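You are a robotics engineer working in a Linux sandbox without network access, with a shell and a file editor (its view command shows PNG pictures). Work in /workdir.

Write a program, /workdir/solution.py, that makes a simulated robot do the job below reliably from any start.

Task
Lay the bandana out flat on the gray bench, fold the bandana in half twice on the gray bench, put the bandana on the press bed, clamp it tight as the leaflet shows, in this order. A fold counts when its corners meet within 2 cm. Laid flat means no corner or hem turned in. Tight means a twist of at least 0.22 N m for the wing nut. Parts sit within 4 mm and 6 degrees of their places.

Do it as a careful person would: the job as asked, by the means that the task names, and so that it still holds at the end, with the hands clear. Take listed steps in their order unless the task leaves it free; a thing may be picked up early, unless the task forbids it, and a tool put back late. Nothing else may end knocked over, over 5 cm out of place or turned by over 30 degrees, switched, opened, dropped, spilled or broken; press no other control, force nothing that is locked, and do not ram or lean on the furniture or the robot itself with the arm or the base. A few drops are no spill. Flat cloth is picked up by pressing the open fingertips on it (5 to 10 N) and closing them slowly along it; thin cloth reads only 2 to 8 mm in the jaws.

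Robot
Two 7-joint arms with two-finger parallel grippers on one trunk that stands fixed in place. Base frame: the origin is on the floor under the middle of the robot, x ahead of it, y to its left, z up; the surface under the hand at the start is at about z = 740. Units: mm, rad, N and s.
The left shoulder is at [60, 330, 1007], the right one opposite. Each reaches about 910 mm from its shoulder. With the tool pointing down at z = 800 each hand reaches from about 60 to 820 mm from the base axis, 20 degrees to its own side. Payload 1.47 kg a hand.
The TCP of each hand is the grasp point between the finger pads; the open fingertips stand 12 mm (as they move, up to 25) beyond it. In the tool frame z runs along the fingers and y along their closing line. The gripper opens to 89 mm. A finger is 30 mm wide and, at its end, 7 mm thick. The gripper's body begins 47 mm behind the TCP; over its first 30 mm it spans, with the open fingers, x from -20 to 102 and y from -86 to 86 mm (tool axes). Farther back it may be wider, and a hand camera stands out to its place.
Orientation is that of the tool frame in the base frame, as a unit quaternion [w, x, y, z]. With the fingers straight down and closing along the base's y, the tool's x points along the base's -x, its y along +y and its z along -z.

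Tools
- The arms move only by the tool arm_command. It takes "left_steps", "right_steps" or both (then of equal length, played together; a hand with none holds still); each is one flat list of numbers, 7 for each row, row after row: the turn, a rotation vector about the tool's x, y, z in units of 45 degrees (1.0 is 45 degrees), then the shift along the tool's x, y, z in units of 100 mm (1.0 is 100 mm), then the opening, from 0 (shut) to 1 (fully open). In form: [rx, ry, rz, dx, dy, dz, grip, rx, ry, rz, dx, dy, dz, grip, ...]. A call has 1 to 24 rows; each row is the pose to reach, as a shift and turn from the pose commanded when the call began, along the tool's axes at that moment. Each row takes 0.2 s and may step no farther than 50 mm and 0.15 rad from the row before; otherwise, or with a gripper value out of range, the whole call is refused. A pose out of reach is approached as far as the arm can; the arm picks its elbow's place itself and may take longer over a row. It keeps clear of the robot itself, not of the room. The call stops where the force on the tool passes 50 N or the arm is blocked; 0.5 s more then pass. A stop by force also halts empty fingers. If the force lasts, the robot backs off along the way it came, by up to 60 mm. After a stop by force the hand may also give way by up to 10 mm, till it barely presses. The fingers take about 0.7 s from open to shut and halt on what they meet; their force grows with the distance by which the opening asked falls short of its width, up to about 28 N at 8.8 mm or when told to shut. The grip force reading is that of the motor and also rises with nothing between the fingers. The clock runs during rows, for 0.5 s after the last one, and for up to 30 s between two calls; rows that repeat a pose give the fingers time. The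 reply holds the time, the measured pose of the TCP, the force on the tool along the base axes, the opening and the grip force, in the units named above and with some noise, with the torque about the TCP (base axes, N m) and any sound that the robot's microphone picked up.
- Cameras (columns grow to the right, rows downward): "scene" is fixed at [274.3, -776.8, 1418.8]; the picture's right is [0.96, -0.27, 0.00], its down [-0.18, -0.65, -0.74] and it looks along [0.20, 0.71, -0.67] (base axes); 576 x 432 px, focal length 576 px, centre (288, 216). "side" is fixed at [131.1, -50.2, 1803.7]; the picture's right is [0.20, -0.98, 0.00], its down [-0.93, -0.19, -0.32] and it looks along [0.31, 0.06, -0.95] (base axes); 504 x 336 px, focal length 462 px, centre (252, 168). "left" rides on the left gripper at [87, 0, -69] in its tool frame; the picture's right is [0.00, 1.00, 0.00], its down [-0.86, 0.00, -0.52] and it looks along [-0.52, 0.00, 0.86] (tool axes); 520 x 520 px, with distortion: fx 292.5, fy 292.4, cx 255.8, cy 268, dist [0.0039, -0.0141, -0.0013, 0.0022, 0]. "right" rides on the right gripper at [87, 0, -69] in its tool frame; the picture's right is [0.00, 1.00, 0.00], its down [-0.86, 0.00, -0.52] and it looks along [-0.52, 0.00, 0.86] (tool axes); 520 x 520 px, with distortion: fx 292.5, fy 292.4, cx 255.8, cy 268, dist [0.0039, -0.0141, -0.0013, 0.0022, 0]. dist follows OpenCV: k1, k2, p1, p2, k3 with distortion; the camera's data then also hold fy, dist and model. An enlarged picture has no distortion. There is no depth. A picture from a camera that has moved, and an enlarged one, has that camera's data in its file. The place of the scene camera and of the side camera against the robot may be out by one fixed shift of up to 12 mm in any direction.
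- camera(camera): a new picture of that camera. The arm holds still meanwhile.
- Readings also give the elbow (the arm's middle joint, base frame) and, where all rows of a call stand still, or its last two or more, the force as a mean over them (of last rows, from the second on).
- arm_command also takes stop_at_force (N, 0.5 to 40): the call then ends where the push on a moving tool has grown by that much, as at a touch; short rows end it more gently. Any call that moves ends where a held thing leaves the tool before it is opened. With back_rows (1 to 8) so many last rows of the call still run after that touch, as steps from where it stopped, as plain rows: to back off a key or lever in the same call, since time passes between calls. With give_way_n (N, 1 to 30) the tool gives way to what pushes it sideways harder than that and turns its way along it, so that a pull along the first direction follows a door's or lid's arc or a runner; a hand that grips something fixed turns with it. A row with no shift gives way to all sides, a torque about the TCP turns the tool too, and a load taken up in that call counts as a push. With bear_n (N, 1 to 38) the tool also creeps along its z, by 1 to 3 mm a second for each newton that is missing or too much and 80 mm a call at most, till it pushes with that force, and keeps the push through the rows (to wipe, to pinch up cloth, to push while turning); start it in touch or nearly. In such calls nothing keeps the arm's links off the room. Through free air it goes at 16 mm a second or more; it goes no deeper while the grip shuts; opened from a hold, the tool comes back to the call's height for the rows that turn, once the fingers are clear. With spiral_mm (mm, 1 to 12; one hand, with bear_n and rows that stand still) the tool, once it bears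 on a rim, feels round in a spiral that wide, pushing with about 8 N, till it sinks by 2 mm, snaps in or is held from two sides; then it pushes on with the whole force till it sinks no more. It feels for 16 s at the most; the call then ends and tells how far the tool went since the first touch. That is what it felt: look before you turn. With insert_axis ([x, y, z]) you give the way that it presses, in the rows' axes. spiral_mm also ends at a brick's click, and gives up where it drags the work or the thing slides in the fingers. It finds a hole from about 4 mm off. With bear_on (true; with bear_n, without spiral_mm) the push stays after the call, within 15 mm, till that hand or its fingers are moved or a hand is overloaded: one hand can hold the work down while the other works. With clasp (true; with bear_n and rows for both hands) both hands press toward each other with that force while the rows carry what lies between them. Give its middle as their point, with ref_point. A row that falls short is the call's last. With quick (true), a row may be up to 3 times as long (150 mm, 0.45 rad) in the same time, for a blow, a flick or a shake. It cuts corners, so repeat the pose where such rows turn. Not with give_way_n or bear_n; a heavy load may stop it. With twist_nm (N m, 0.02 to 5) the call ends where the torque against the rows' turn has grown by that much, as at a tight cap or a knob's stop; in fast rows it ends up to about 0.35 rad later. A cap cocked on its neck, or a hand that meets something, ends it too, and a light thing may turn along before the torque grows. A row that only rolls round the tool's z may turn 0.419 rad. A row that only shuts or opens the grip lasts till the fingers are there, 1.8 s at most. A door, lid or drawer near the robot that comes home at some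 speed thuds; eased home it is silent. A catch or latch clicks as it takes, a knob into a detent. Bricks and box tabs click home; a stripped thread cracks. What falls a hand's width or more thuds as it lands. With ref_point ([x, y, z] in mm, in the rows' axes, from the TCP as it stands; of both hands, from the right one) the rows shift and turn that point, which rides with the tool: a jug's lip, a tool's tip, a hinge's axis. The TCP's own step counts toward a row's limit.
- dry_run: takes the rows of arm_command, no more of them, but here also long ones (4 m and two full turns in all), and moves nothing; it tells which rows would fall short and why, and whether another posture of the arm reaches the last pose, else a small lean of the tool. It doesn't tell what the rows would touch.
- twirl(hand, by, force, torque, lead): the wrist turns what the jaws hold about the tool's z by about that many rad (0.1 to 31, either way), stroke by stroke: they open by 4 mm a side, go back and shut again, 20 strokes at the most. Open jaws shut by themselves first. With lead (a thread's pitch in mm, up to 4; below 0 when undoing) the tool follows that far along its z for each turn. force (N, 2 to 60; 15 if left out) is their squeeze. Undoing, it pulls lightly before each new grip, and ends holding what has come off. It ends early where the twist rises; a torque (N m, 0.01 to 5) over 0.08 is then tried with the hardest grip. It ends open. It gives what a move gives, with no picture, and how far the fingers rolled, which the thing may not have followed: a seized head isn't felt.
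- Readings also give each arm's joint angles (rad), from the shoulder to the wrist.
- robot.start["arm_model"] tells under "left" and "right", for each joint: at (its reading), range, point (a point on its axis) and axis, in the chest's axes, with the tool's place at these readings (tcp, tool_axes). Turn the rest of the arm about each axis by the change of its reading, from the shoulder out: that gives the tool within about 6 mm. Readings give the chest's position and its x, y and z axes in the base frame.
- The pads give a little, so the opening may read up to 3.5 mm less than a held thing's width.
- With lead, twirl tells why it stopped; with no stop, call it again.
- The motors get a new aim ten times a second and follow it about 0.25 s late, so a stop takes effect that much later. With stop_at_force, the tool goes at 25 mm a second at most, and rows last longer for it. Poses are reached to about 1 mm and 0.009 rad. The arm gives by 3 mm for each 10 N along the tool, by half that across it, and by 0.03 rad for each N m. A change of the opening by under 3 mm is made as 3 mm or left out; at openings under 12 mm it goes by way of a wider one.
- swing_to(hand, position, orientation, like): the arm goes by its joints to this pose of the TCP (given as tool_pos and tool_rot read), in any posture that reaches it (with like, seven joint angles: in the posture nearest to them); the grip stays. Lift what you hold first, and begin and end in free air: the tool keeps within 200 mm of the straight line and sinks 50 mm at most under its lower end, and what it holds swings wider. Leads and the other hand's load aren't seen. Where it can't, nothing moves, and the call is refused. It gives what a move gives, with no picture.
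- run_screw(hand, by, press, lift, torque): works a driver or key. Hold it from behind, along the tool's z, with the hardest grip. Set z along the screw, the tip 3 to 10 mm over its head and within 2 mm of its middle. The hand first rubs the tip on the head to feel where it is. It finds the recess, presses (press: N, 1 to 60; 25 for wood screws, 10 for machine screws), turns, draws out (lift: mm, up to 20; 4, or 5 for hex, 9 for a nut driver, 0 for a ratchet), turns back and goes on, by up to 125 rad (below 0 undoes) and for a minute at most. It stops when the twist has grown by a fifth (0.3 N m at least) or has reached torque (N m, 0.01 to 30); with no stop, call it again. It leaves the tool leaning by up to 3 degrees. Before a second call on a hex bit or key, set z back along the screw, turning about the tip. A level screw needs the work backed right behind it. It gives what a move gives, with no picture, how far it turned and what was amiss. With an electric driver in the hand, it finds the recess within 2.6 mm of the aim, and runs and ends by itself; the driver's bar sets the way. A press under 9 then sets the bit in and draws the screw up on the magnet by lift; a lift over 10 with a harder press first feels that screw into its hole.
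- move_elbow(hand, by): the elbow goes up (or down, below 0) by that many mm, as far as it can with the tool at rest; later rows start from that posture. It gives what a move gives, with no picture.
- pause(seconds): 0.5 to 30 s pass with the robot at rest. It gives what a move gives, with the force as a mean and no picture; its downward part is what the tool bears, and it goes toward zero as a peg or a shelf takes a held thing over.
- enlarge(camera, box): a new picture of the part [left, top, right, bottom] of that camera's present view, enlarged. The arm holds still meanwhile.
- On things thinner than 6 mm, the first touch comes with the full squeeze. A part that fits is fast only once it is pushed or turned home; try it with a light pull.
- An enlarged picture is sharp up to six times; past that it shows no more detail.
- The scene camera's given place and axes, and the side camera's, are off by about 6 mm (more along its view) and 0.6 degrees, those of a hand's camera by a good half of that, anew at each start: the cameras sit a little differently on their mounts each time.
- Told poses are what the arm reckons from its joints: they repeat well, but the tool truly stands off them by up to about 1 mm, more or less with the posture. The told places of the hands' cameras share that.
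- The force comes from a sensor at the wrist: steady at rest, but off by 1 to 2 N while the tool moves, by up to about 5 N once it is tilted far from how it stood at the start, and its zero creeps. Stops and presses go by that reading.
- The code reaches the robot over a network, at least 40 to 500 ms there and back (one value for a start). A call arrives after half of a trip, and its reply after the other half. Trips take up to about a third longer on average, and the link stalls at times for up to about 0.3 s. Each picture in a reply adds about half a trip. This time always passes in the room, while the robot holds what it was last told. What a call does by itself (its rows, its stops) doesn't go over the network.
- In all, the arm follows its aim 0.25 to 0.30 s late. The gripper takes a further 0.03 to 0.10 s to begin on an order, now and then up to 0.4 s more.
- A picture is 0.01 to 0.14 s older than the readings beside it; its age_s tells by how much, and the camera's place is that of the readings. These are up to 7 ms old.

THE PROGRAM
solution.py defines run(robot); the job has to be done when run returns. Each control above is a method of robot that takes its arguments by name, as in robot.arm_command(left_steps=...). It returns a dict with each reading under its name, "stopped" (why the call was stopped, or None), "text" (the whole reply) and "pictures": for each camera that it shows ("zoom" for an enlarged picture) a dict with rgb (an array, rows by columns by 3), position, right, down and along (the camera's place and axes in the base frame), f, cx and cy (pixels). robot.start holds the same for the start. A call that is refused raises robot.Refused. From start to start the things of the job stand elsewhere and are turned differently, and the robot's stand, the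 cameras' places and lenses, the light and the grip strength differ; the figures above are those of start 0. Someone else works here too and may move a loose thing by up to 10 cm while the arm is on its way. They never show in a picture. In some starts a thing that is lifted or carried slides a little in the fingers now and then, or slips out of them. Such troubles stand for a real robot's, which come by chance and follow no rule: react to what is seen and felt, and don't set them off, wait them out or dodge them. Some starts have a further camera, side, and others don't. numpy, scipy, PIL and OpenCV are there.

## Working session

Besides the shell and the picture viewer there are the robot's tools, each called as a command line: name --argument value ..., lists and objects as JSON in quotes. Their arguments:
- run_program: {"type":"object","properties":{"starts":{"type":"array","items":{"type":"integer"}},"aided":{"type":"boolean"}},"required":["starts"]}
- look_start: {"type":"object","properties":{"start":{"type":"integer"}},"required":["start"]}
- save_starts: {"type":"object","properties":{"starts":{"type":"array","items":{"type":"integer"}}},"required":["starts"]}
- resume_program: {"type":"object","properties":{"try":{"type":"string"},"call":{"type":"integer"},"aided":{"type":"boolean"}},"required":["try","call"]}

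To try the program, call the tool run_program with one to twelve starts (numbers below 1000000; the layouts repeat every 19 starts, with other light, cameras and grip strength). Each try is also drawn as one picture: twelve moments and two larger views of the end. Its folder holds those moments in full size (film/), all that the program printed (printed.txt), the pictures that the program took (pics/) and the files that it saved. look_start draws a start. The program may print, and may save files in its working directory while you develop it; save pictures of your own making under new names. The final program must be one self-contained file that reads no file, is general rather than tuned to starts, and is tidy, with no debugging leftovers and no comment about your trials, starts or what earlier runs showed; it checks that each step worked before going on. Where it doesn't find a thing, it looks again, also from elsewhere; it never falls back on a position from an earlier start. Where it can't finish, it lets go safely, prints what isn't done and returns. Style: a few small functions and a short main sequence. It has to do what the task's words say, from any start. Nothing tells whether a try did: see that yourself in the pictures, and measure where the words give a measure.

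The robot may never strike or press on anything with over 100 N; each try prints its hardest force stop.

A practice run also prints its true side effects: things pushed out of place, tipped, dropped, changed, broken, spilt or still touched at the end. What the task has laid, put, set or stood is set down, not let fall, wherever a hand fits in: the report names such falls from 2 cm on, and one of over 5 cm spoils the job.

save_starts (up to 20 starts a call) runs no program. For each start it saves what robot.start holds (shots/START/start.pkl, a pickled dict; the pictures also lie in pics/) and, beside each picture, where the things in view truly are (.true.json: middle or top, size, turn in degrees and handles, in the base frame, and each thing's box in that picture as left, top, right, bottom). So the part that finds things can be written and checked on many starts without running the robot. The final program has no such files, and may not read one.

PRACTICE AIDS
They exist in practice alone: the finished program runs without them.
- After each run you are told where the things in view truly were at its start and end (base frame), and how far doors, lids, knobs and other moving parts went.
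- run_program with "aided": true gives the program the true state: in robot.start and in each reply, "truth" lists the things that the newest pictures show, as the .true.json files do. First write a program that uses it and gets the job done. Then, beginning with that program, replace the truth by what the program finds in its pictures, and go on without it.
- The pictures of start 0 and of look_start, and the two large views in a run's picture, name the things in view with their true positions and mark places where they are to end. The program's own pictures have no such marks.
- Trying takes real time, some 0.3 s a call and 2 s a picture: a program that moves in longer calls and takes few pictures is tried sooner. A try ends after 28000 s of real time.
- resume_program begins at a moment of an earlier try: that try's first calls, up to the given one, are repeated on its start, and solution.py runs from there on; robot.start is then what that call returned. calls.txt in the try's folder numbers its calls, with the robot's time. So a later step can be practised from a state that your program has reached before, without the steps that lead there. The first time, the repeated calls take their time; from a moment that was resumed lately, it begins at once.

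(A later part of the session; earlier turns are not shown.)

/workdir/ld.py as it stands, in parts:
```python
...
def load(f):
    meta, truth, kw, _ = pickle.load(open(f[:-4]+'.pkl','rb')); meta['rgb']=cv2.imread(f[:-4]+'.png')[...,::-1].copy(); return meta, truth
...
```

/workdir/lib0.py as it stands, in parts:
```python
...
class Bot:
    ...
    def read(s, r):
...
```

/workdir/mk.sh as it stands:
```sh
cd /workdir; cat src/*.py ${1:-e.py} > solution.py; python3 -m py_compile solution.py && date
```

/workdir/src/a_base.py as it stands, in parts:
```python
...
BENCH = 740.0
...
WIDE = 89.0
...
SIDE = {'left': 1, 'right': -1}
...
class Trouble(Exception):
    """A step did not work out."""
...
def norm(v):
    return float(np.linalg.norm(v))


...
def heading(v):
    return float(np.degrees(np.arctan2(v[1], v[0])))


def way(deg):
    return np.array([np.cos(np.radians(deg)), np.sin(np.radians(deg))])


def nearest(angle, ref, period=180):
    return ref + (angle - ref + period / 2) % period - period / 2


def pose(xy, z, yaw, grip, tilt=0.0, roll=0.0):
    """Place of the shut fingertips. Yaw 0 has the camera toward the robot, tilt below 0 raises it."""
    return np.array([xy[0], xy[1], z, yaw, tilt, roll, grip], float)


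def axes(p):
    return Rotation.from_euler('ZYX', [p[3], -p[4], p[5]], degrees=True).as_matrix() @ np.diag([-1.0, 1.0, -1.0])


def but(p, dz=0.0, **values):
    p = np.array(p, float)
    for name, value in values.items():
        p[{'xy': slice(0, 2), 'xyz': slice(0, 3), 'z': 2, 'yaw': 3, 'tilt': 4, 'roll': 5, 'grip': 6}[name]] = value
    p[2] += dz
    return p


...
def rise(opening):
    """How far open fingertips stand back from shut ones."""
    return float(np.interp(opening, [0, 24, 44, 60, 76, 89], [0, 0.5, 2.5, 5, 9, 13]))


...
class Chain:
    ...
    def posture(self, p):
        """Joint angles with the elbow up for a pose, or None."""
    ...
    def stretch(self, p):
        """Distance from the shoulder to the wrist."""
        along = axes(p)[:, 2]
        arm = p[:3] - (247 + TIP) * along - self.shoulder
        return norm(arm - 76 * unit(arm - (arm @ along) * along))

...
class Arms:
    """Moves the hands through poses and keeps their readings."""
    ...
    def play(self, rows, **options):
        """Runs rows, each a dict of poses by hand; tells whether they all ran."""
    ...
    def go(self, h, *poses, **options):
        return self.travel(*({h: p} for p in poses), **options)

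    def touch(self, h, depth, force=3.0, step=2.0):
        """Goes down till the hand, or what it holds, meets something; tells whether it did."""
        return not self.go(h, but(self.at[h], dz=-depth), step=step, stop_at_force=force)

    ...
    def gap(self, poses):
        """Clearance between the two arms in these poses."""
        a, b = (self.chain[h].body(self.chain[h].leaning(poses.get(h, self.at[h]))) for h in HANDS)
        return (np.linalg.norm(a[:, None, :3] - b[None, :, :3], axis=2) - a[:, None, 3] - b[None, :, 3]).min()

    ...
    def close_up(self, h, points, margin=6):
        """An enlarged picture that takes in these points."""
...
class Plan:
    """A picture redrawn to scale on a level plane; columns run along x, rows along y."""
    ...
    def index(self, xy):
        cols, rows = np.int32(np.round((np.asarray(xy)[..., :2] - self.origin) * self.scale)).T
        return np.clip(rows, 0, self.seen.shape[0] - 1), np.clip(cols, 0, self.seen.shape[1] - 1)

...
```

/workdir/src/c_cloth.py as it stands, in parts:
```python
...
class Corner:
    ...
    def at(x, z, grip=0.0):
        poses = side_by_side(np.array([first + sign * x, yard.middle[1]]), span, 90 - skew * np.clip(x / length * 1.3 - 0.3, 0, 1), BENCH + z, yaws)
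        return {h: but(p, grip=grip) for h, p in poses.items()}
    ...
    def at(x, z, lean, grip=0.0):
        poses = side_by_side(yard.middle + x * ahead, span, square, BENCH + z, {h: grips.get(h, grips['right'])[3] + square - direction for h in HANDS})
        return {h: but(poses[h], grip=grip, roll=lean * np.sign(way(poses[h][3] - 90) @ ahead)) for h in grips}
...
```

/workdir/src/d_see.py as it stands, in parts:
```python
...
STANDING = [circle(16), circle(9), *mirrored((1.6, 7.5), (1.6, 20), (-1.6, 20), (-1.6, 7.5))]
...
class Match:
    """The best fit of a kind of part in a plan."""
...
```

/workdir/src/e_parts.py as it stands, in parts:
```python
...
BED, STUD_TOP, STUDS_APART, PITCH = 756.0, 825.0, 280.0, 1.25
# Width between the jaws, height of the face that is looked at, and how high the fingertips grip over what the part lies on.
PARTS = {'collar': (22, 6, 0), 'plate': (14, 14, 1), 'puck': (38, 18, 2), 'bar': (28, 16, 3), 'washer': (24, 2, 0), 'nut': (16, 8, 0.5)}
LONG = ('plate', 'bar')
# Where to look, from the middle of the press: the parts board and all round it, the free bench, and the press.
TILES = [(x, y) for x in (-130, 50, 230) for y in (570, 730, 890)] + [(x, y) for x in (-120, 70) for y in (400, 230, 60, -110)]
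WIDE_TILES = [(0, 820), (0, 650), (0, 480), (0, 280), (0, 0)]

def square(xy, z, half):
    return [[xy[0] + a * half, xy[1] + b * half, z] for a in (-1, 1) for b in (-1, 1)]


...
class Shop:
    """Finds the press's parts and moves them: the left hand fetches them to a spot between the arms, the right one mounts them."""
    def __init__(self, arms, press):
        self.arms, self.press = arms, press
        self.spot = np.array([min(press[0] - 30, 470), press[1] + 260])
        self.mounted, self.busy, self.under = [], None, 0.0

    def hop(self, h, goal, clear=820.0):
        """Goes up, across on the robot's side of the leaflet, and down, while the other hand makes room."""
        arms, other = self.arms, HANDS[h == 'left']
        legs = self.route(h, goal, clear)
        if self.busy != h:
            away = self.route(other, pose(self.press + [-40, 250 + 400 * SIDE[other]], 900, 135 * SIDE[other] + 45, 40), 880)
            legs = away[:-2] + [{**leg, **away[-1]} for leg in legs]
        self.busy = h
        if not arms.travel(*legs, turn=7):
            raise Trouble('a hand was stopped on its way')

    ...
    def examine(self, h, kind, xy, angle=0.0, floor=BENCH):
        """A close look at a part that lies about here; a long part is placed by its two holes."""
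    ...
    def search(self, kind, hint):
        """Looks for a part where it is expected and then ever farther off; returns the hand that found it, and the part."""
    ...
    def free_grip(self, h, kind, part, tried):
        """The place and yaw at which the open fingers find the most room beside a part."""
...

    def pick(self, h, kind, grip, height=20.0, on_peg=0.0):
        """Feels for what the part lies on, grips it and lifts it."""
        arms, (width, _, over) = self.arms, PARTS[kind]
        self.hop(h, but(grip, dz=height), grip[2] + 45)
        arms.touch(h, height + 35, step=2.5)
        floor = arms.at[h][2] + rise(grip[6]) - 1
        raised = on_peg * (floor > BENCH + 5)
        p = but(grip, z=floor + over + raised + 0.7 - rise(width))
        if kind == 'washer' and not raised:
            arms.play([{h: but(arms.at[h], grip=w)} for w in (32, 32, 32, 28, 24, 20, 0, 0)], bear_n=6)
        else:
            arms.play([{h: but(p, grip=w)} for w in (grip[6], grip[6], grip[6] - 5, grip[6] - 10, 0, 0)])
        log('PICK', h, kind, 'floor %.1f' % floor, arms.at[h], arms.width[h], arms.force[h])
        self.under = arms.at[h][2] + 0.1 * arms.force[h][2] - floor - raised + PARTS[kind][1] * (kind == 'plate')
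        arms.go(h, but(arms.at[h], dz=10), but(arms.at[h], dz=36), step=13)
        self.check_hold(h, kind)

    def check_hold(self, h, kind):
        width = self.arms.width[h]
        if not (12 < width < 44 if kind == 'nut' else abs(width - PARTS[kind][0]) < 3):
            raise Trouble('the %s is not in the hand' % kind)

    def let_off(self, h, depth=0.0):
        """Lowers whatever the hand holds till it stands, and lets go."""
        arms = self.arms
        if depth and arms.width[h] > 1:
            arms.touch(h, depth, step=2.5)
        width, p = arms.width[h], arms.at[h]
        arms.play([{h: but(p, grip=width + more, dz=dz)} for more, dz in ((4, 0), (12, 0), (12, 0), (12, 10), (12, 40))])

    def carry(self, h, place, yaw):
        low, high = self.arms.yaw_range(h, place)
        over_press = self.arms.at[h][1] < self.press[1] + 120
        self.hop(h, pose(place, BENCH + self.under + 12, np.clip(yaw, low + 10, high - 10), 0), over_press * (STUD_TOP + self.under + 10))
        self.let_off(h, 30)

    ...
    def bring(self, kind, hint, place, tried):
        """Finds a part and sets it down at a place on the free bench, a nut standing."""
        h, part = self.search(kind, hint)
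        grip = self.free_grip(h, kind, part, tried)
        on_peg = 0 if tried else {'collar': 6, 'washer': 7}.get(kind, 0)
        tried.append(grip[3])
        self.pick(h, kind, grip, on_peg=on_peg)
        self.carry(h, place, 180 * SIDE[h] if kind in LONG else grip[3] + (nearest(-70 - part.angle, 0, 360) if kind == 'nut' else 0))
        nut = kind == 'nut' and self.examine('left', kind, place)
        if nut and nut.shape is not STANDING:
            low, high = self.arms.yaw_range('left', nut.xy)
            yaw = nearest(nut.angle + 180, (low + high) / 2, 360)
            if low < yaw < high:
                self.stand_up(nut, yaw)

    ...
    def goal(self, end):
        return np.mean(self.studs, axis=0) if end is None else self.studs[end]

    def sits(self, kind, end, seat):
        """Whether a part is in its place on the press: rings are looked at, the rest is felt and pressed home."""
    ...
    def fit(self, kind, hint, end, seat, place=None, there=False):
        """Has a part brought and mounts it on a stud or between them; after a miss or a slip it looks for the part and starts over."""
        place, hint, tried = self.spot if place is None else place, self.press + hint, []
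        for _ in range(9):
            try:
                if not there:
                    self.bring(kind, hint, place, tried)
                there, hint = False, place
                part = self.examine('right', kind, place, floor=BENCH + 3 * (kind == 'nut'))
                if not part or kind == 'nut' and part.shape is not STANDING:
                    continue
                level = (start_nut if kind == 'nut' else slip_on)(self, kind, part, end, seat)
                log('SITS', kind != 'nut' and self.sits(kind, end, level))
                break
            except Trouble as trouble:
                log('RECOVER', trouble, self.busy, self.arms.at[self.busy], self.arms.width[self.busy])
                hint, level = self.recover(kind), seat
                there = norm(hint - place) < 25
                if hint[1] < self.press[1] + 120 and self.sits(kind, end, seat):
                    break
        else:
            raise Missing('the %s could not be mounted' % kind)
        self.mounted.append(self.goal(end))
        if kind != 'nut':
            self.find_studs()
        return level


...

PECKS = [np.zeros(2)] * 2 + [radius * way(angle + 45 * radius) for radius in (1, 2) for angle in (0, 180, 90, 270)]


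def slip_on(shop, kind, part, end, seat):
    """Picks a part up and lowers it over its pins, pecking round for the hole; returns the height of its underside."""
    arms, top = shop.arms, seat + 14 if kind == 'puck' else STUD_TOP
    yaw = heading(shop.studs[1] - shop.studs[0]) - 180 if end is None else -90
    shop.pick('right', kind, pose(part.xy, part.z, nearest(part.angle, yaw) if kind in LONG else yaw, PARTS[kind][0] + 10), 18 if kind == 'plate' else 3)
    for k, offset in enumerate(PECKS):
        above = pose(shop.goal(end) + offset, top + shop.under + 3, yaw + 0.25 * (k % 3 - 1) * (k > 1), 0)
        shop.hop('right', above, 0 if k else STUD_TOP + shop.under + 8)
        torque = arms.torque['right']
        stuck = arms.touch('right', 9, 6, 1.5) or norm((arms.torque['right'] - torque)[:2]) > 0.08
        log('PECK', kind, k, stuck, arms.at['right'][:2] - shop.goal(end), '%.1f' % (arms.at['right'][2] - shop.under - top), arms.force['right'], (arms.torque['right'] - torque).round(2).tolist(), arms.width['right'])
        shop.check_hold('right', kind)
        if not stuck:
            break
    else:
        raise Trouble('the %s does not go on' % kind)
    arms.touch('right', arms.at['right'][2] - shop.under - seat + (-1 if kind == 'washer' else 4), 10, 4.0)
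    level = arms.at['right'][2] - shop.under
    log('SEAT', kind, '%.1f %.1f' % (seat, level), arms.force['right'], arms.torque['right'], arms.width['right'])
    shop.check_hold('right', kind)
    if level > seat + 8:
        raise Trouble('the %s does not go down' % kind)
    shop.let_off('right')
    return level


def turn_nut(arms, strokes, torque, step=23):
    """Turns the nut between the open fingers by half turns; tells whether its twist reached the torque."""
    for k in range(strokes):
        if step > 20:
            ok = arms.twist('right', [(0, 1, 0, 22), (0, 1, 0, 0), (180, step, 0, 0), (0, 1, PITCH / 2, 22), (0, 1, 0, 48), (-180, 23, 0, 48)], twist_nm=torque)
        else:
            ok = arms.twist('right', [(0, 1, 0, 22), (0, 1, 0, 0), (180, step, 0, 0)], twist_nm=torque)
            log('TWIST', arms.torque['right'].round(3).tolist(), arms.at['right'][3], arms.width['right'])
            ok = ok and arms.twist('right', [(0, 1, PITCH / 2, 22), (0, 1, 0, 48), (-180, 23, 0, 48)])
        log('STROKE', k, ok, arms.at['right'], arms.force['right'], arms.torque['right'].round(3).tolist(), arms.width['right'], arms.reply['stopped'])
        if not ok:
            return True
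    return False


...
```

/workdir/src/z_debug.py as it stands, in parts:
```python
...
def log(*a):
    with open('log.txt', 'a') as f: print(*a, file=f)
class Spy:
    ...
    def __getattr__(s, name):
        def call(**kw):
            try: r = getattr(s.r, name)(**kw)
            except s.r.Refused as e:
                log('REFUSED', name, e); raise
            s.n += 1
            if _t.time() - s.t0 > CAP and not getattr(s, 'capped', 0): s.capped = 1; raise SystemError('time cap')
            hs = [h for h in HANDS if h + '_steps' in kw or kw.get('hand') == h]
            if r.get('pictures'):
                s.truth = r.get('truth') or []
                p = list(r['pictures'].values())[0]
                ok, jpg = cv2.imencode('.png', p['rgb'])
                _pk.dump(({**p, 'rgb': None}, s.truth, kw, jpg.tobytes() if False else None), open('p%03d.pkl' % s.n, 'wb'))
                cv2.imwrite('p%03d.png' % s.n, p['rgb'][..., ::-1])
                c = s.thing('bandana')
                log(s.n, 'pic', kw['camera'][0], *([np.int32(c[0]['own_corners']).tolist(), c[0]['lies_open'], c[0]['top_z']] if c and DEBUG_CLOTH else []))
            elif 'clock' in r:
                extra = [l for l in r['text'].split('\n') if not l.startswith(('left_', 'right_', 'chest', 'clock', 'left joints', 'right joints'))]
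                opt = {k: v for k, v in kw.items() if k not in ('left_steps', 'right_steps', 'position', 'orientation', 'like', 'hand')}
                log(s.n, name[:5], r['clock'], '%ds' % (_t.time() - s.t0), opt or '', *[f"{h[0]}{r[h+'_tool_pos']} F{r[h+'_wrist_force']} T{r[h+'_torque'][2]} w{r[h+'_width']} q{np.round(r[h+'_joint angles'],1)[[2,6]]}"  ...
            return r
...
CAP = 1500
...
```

View /workdir/v/a.png

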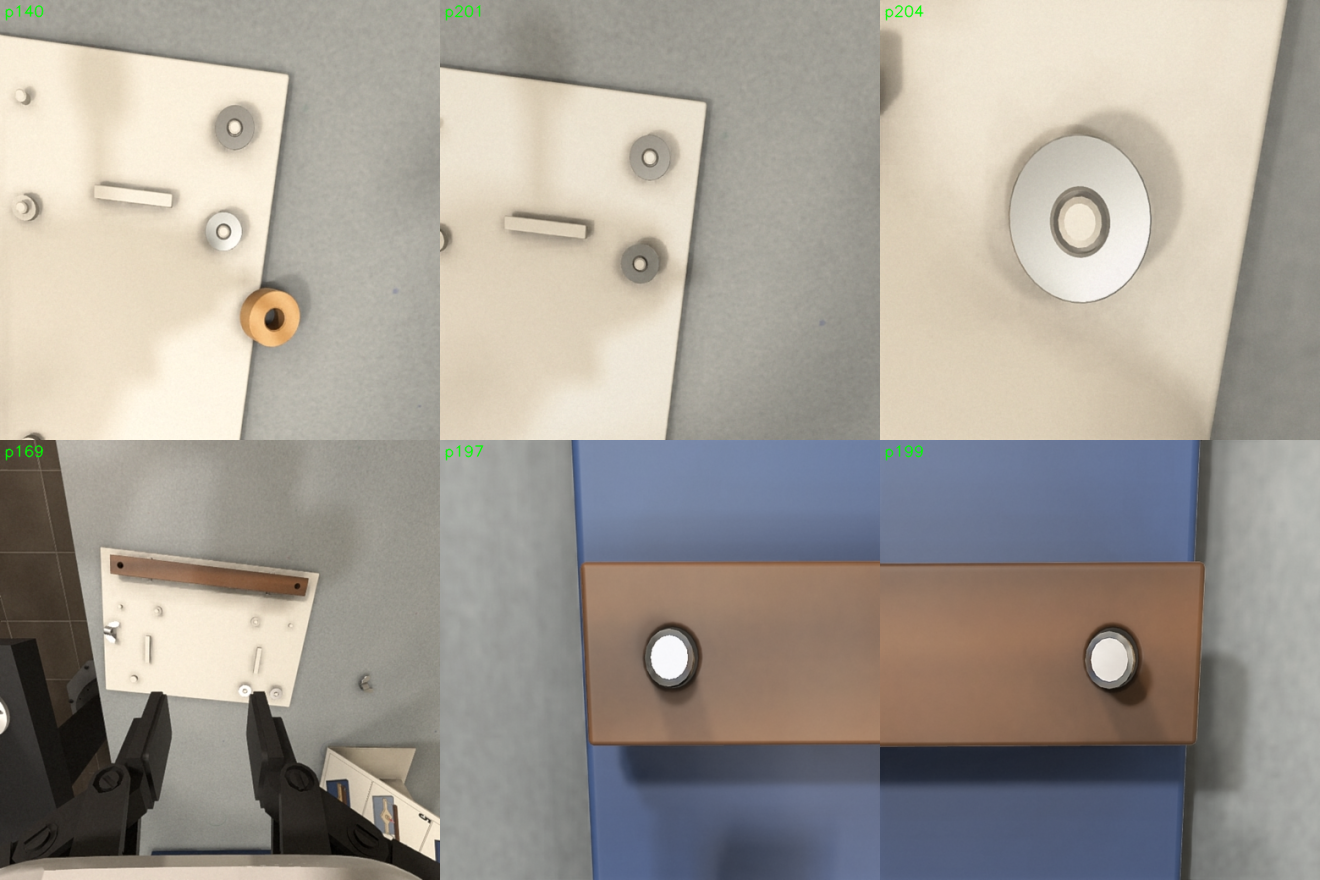

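```bash
cd /workdir
python3 - <<'E'
s=open('src/e_parts.py').read()
s=s.replace("'washer': (24, 2, 0)","'washer': (24, 2, -5.5)")
s=s.replace("LONG = ('plate', 'bar')\n","LONG = ('plate', 'bar')\nPOSTS = {'collar': 6, 'washer': 8}          # how high the parts board holds them\nCORNER = 14.6                               # from the middle of a fingertip to its corner\n")
s=s.replace("self.mounted, self.busy, self.under = [], None, 0.0","self.studs, self.mounted, self.posts, self.busy, self.under = [], [], [], None, 0.0")
s=s.replace("250 + 400 * SIDE[other]]","195 + 455 * SIDE[other]]")
a=s.index("    def pick(self"); b=s.index("    def check_hold")
s=s[:a]+'''    def pick(self, h, kind, grip, height=20.0, post=0.0):
        """Feels for what the part lies on, grips it and lifts it."""
        arms, (width, _, over) = self.arms, PARTS[kind]
        upright, aslant = way(abs(grip[4]))
        self.hop(h, but(grip, dz=height), grip[2] + 45)
        arms.touch(h, height + 35, step=2.5)
        floor = arms.at[h][2] - CORNER * aslant + rise(grip[6]) * upright - 1
        post *= floor > BENCH + 5
        p = but(grip, z=floor + max(post + over, 0) + CORNER * aslant + 0.7 - rise(width) * upright)
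        arms.play([{h: but(p, grip=w)} for w in (grip[6], grip[6], grip[6] - 5, grip[6] - 10, 0, 0)])
        log('PICK', h, kind, 'floor %.1f' % floor, arms.at[h], arms.width[h], arms.force[h])
        self.check_hold(h, kind)
        self.under = arms.at[h][2] + 0.1 * arms.force[h][2] - floor - post + PARTS[kind][1] * (kind == 'plate')
        if post:
            self.posts.append(np.r_[grip[:2] - CORNER * axes(grip)[:2, 0] * (aslant > 0), floor + post])
        arms.go(h, but(arms.at[h], dz=10), but(arms.at[h], dz=36), step=13)
        self.check_hold(h, kind)

'''+s[b:]
s=s.replace("""        on_peg = 0 if tried else {'collar': 6, 'washer': 7}.get(kind, 0)
        tried.append(grip[3])
        self.pick(h, kind, grip, on_peg=on_peg)
""","""        tried.append(grip[3])
        self.pick(h, kind, grip, post=POSTS.get(kind, 0) * (len(tried) == 1))
""")
s=s.replace("""            self.check_hold(h, kind)
            if arms.at[h][6] == 0:
                self.carry(h, self.spot if arms.at[h][1] < self.press[1] + 120 else arms.at[h][:2], arms.at[h][3])
        except Trouble:
            self.let_off(h)
        return arms.at[h][:2].copy()
""","""            self.check_hold(h, kind)
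            if arms.at[h][6] > 0:
                raise Trouble('the hand is open')
            self.carry(h, self.spot if arms.at[h][1] < self.press[1] + 120 else arms.at[h][:2], arms.at[h][3])
        except Trouble:
            self.let_off(h)
        return arms.at[h][:2].copy()
""")
a=s.index("        for _ in range(9):\n            try:"); b=s.index("            except Trouble as trouble:\n                log('RECOVER'")
s=s[:a]+'''        for _ in range(14):
            try:
                if kind == 'washer':
                    level = reach_over(self, hint, end, seat, tried)
                else:
                    if not there:
                        self.bring(kind, hint, place, tried)
                    there, hint = False, place
                    part = self.examine('right', kind, place, floor=BENCH + 3 * (kind == 'nut'))
                    if not part or kind == 'nut' and part.shape is not STANDING:
                        continue
                    level = (start_nut if kind == 'nut' else slip_on)(self, kind, part, end, seat)
                log('SITS', kind != 'nut' and self.sits(kind, end, level))
                break
'''+s[b:]
a=s.index("PECKS = "); b=s.index("def turn_nut(")
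s=s[:a]+'''PECKS = [np.zeros(2)] * 2 + [radius * way(angle + 45 * radius) for radius in (1, 2) for angle in (0, 180, 90, 270)]


def lower_on(shop, h, kind, aim, top, seat):
    """Lowers the held part over its pins, pecking round for the hole; returns the height at which it lets go."""
    arms = shop.arms
    for k, offset in enumerate(PECKS):
        shop.hop(h, but(aim, xy=aim[:2] + offset, z=top + shop.under + 3, yaw=aim[3] + 0.25 * (k % 3 - 1) * (k > 1)), 0 if k else STUD_TOP + shop.under + 8)
        torque = arms.torque[h]
        stuck = arms.touch(h, 9, 4 if kind == 'washer' else 6, 1.5) or norm((arms.torque[h] - torque)[:2]) > 0.08 and kind in LONG
        log('PECK', kind, k, stuck, arms.at[h][:2] - aim[:2], '%.1f' % (arms.at[h][2] - shop.under - top), arms.force[h], (arms.torque[h] - torque).round(2).tolist(), arms.width[h])
        shop.check_hold(h, kind)
        if not stuck or arms.at[h][2] - shop.under < top - 4 and kind not in LONG:
            break
    else:
        raise Trouble('the %s does not go on' % kind)
    if kind != 'washer':
        arms.touch(h, arms.at[h][2] - shop.under - seat + 4, 10, 4.0)
        log('SEAT', kind, '%.1f %.1f' % (seat, arms.at[h][2] - shop.under), arms.force[h], arms.torque[h], arms.width[h])
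        shop.check_hold(h, kind)
        if arms.at[h][2] - shop.under > seat + 8:
            raise Trouble('the %s does not go down' % kind)
        seat = arms.at[h][2] - shop.under
    shop.let_off(h)
    return seat


def slip_on(shop, kind, part, end, seat):
    """The right hand picks a part up and mounts it."""
    yaw = heading(shop.studs[1] - shop.studs[0]) - 180 if end is None else -90
    shop.pick('right', kind, pose(part.xy, part.z, nearest(part.angle, yaw) if kind in LONG else yaw, PARTS[kind][0] + 10), 18 if kind == 'plate' else 3)
    return lower_on(shop, 'right', kind, pose(shop.goal(end), 0, yaw, 0), seat + 14 if kind == 'puck' else STUD_TOP, seat)


def slanted(xy, z, yaw, grip):
    """The pose of a hand that reaches far out and has the low corners of its fingers at this place."""
    p = pose(xy, z, yaw, grip, -48)
    return but(p, xyz=p[:3] + CORNER * axes(p)[:, 0])


def lift_washer(shop, h, part, tried):
    """A washer that lies flat bears only the lightest squeeze; it is taken back to a post, or nearer to one."""
    arms, grip = shop.arms, shop.free_grip(h, 'washer', part, tried[-2:])
    opening, post = (23.4, 22.7)[len(tried) % 2], shop.posts[-1] if h == 'left' and shop.posts else np.r_[shop.spot, BENCH]
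    tried.append(grip[3])
    shop.hop(h, but(grip, dz=8, grip=29), grip[2] + 45)
    arms.touch(h, 45, step=2)
    arms.play([{h: but(arms.at[h], grip=w)} for w in 4 * [29] + 3 * [opening]], bear_n=5)
    arms.go(h, but(arms.at[h], dz=8), step=4)
    log('SOFT', h, opening, arms.width[h], arms.reply[h + '_finger_force'])
    if arms.width[h] > opening + 0.2:
        shop.hop(h, pose(post, post[2] + 8, grip[3], opening), max(arms.at[h][2] + 18, 775))
        arms.go(h, but(arms.at[h], z=post[2] + 0.5), step=2)
    arms.grip(h, 29, 29)


def reach_over(shop, hint, end, seat, tried):
    """Washers are too thin to be handed on, so the left hand takes one from its post to the stud, aiming by eye."""
    arms, stud = shop.arms, shop.goal(end)
    h, part = shop.search('washer', hint)
    post = next((p[2] - BENCH - 8 for p in shop.posts if norm(p[:2] - part.xy) < 4), 0 if tried else POSTS['washer'])
    if h == 'right' or not post:
        lift_washer(shop, h, part, tried)
        raise Trouble('the washer was not on a post')
    tried.append(165)
    shop.pick('left', 'washer', slanted(part.xy, part.z, 165, 34), 5, post)
    yaw = heading(stud - arms.chain['left'].shoulder[:2]) + 180
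    held = stud - 24 * way(yaw - 180)
    shop.hop('left', but(slanted(held, 0, yaw, 0), z=STUD_TOP + shop.under + 10), STUD_TOP + shop.under + 25)
    z = arms.at['left'][2] - shop.under + 2
    picture = arms.close_up('left', square(held, z, 18) + square(stud, STUD_TOP, 10), 0)
    ring, pin = Match(Plan(picture, held, 20, z, 6), 'washer', sizes=(0.96, 1, 1.04)), Match(Plan(picture, stud, 12, STUD_TOP, 6), 'stud', sizes=(0.96, 1.04))
    log('AIM', '%.2f %.2f' % (ring.score, pin.score), ring.xy - held, pin.xy - stud, ring.size, arms.at['left'])
    shift = pin.xy - ring.xy if min(ring.score, pin.score) > 0.4 else stud - held
    return lower_on(shop, 'left', 'washer', but(arms.at['left'], xy=arms.at['left'][:2] + shift), STUD_TOP, seat)


'''+s[b:]
open('src/e_parts.py','w').write(s)
s=open('src/z_debug.py').read()
s=s.replace("q{np.round(r[h+'_joint angles'],1)[[2,6]]}","q{np.round(r[h+'_joint angles'],1)[[1,2,6]]} e{int(r[h+'_elbow'][2])}")
open('src/z_debug.py','w').write(s)
s=open('e.py').read()
open('e_asm2.py','w').write(s)
open('e.py','w').write('''DEBUG_CLOTH = False; CAP = 1100
def job(robot):
    arms = Arms(robot)
    three = arms.at['right'][0] < 650
    press = np.array([483., -285] if three else [533., -185]); shop = Shop(arms, press)
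    shop.studs = [np.array(s) for s in ([[342.8, -285.4], [622.9, -285.6]] if three else [[392.7, -184.9], [672.6, -185.1]])]
    arms.lens_shift = {'left': np.array([3.9, -0.9, 0] if three else [-2.1, 5.2, 0]), 'right': np.array([0.2, -0.4, 0] if three else [-4.5, -1.1, 0])}
    arms.at['right'][6] = arms.at['left'][6] = 40; shop.busy = 'right'; shop.mounted = list(shop.studs); z = 793.7
    for end in (0, 1): shop.fit('washer', [115, 555], end, z + 16)
    shop.sits('bar', None, z)
    first = shop.fit('nut', [-130, 650], 0, z + 18); arms.go('right', but(first, dz=40))
    shop.fit('nut', [230, 650], 1, z + 18)
    step = 23 if three else 9
    turn_nut(arms, 12, 0.3, step); arms.grip('right', 22, 48); arms.go('right', but(arms.at['right'], dz=40))
    shop.hop('right', first, 860); turn_nut(arms, 12, 0.3, step); arms.grip('right', 22, 48); arms.go('right', but(arms.at['right'], dz=40))
    arms.go('right', pose(shop.goal(None) + [0, 130], 830, -270, WIDE, -50)); arms.picture('right')
''')
E
./mk.sh; cat > m7.py <<'E'
import pickle, json, numpy as np
exec(open('src/a_base.py').read()); exec(open('src/d_see.py').read()); exec(open('src/e_parts.py').read())
np.set_printoptions(precision=1, suppress=True, linewidth=200)
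for i in (0, 5, 8, 9, 11, 14, 16):
    st = pickle.load(open('shots/%d/start.pkl' % i, 'rb'))
    th = {}
    for c in ('scene','side','left','right'):
        try:
            for t in json.load(open('shots/%d/pics/000_%s.true.json' % (i, c)))['things']: th.setdefault(t['name'], set()).add(tuple(t.get('centre', t.get('top'))))
        except FileNotFoundError: pass
    press = np.array(list(th['press bed'])[0][:2]); a = Arms(type('R', (), {'start': st})); ch = a.chain['left']
    print(i, press)
    for w in th['steel washer']:
        p = slanted(w, 750, 165, 30); print('  pick', w, int(ch.stretch(p)), ch.posture(p))
    for s in (-1, 1):
        stud = press + [140 * s, 0]; p = slanted(stud, 812, heading(stud - ch.shoulder[:2]) + 180, 0)
        print('  mount', int(ch.stretch(p)), ch.posture(p), 'gap', int(a.gap({'left': p, 'right': pose(press + [-40, -260], 900, -90, 40)})))
E
python3 m7.py; python3 - <<'E'
import json,glob
print(sorted({(t['name'],t['centre'][2]) for f in glob.glob('shots/*/pics/*.true.json') for t in json.load(open(f))['things'] if t['name'] in ('steel washer','stop collar')}))
E
```

```text
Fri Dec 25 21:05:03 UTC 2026
0 [ 433. -335.]
  pick (528.0, 230.0, 757.0) 264 [ 0.2  0.5  0.   2.7 -0.1 -0.9 -0. ]
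  pick (587.0, 236.0, 757.0) 316 [ 0.1  0.6  0.   2.5 -0.2 -0.8  0. ]
  mount 465 [ 1.2  0.7 -0.   1.9  0.  -0.3  0. ] gap 137
  mount 599 [0.9 1.1 0.  1.2 0.  0.1 0. ] gap 186
5 [ 433. -185.]
  pick (586.0, 386.0, 757.0) 315 [-0.2  0.4  0.   2.3  2.3  0.4 -2.7]
  pick (526.0, 384.0, 757.0) 259 [-0.2  0.2  0.   2.5  2.4  0.5 -2.8]
  mount 327 [ 1.1  0.4 -0.   2.5 -0.  -0.6  0. ] gap 137
  mount 487 [ 0.8  0.7 -0.   1.8  0.  -0.3  0. ] gap 185
8 [ 533. -135.]
  pick (672.0, 427.0, 757.0) 405 [-0.2  0.6  0.   2.   2.1  0.4 -2.4]
  pick (612.0, 428.0, 757.0) 349 [-0.2  0.4  0.   2.2  2.2  0.4 -2.6]
  mount 334 [ 0.9  0.4 -0.   2.5  0.  -0.6 -0. ] gap 137
  mount 529 [ 0.6  0.8 -0.   1.6  0.  -0.2 -0. ] gap 172
9 [ 433. -185.]
  pick (500.0, 371.0, 757.0) 234 [-0.2  0.2  0.   2.6  2.4  0.5 -2.8]
  pick (560.0, 374.0, 757.0) 289 [-0.2  0.3  0.   2.4  2.4  0.5 -2.7]
  mount 327 [ 1.1  0.4  0.   2.5 -0.  -0.6  0. ] gap 137
  mount 487 [ 0.8  0.7  0.   1.8 -0.  -0.3  0. ] gap 185
11 [ 533. -285.]
  pick (665.0, 280.0, 757.0) 384 [-0.1  0.7  0.   2.3 -0.4 -0.6  0.1]
  pick (605.0, 278.0, 757.0) 328 [-0.1  0.6  0.   2.5 -0.3 -0.8  0. ]
  mount 459 [ 1.1  0.7 -0.   2.   0.  -0.3 -0. ] gap 137
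  mount 627 [ 0.8  1.2 -0.   0.9 -0.   0.2  0. ] gap 185
14 [ 483. -335.]
  pick (595.0, 252.0, 757.0) 321 [ 0.   0.6  0.   2.5 -0.2 -0.8  0. ]
  pick (655.0, 253.0, 757.0) 377 [ 0.   0.7  0.   2.3 -0.3 -0.6  0.1]
  mount 482 [ 1.2  0.7 -0.   1.9  0.  -0.3 -0. ] gap 137
  mount 630 [ 0.9  1.2 -0.   0.9 -0.   0.2  0. ] gap 186
16 [ 433. -235.]
  pick (595.0, 366.0, 757.0) 320 [-0.1  0.4  0.   2.3  2.4  0.4 -2.7]
  pick (535.0, 361.0, 757.0) 264 [-0.1  0.2  0.   2.5  2.5  0.5 -2.8]
  mount 372 [ 1.2  0.5 -0.   2.3  0.  -0.5 -0. ] gap 137
  mount 523 [ 0.8  0.8 -0.   1.7  0.  -0.2 -0. ] gap 186
[('steel washer', 757.0), ('stop collar', 757.0)]
```

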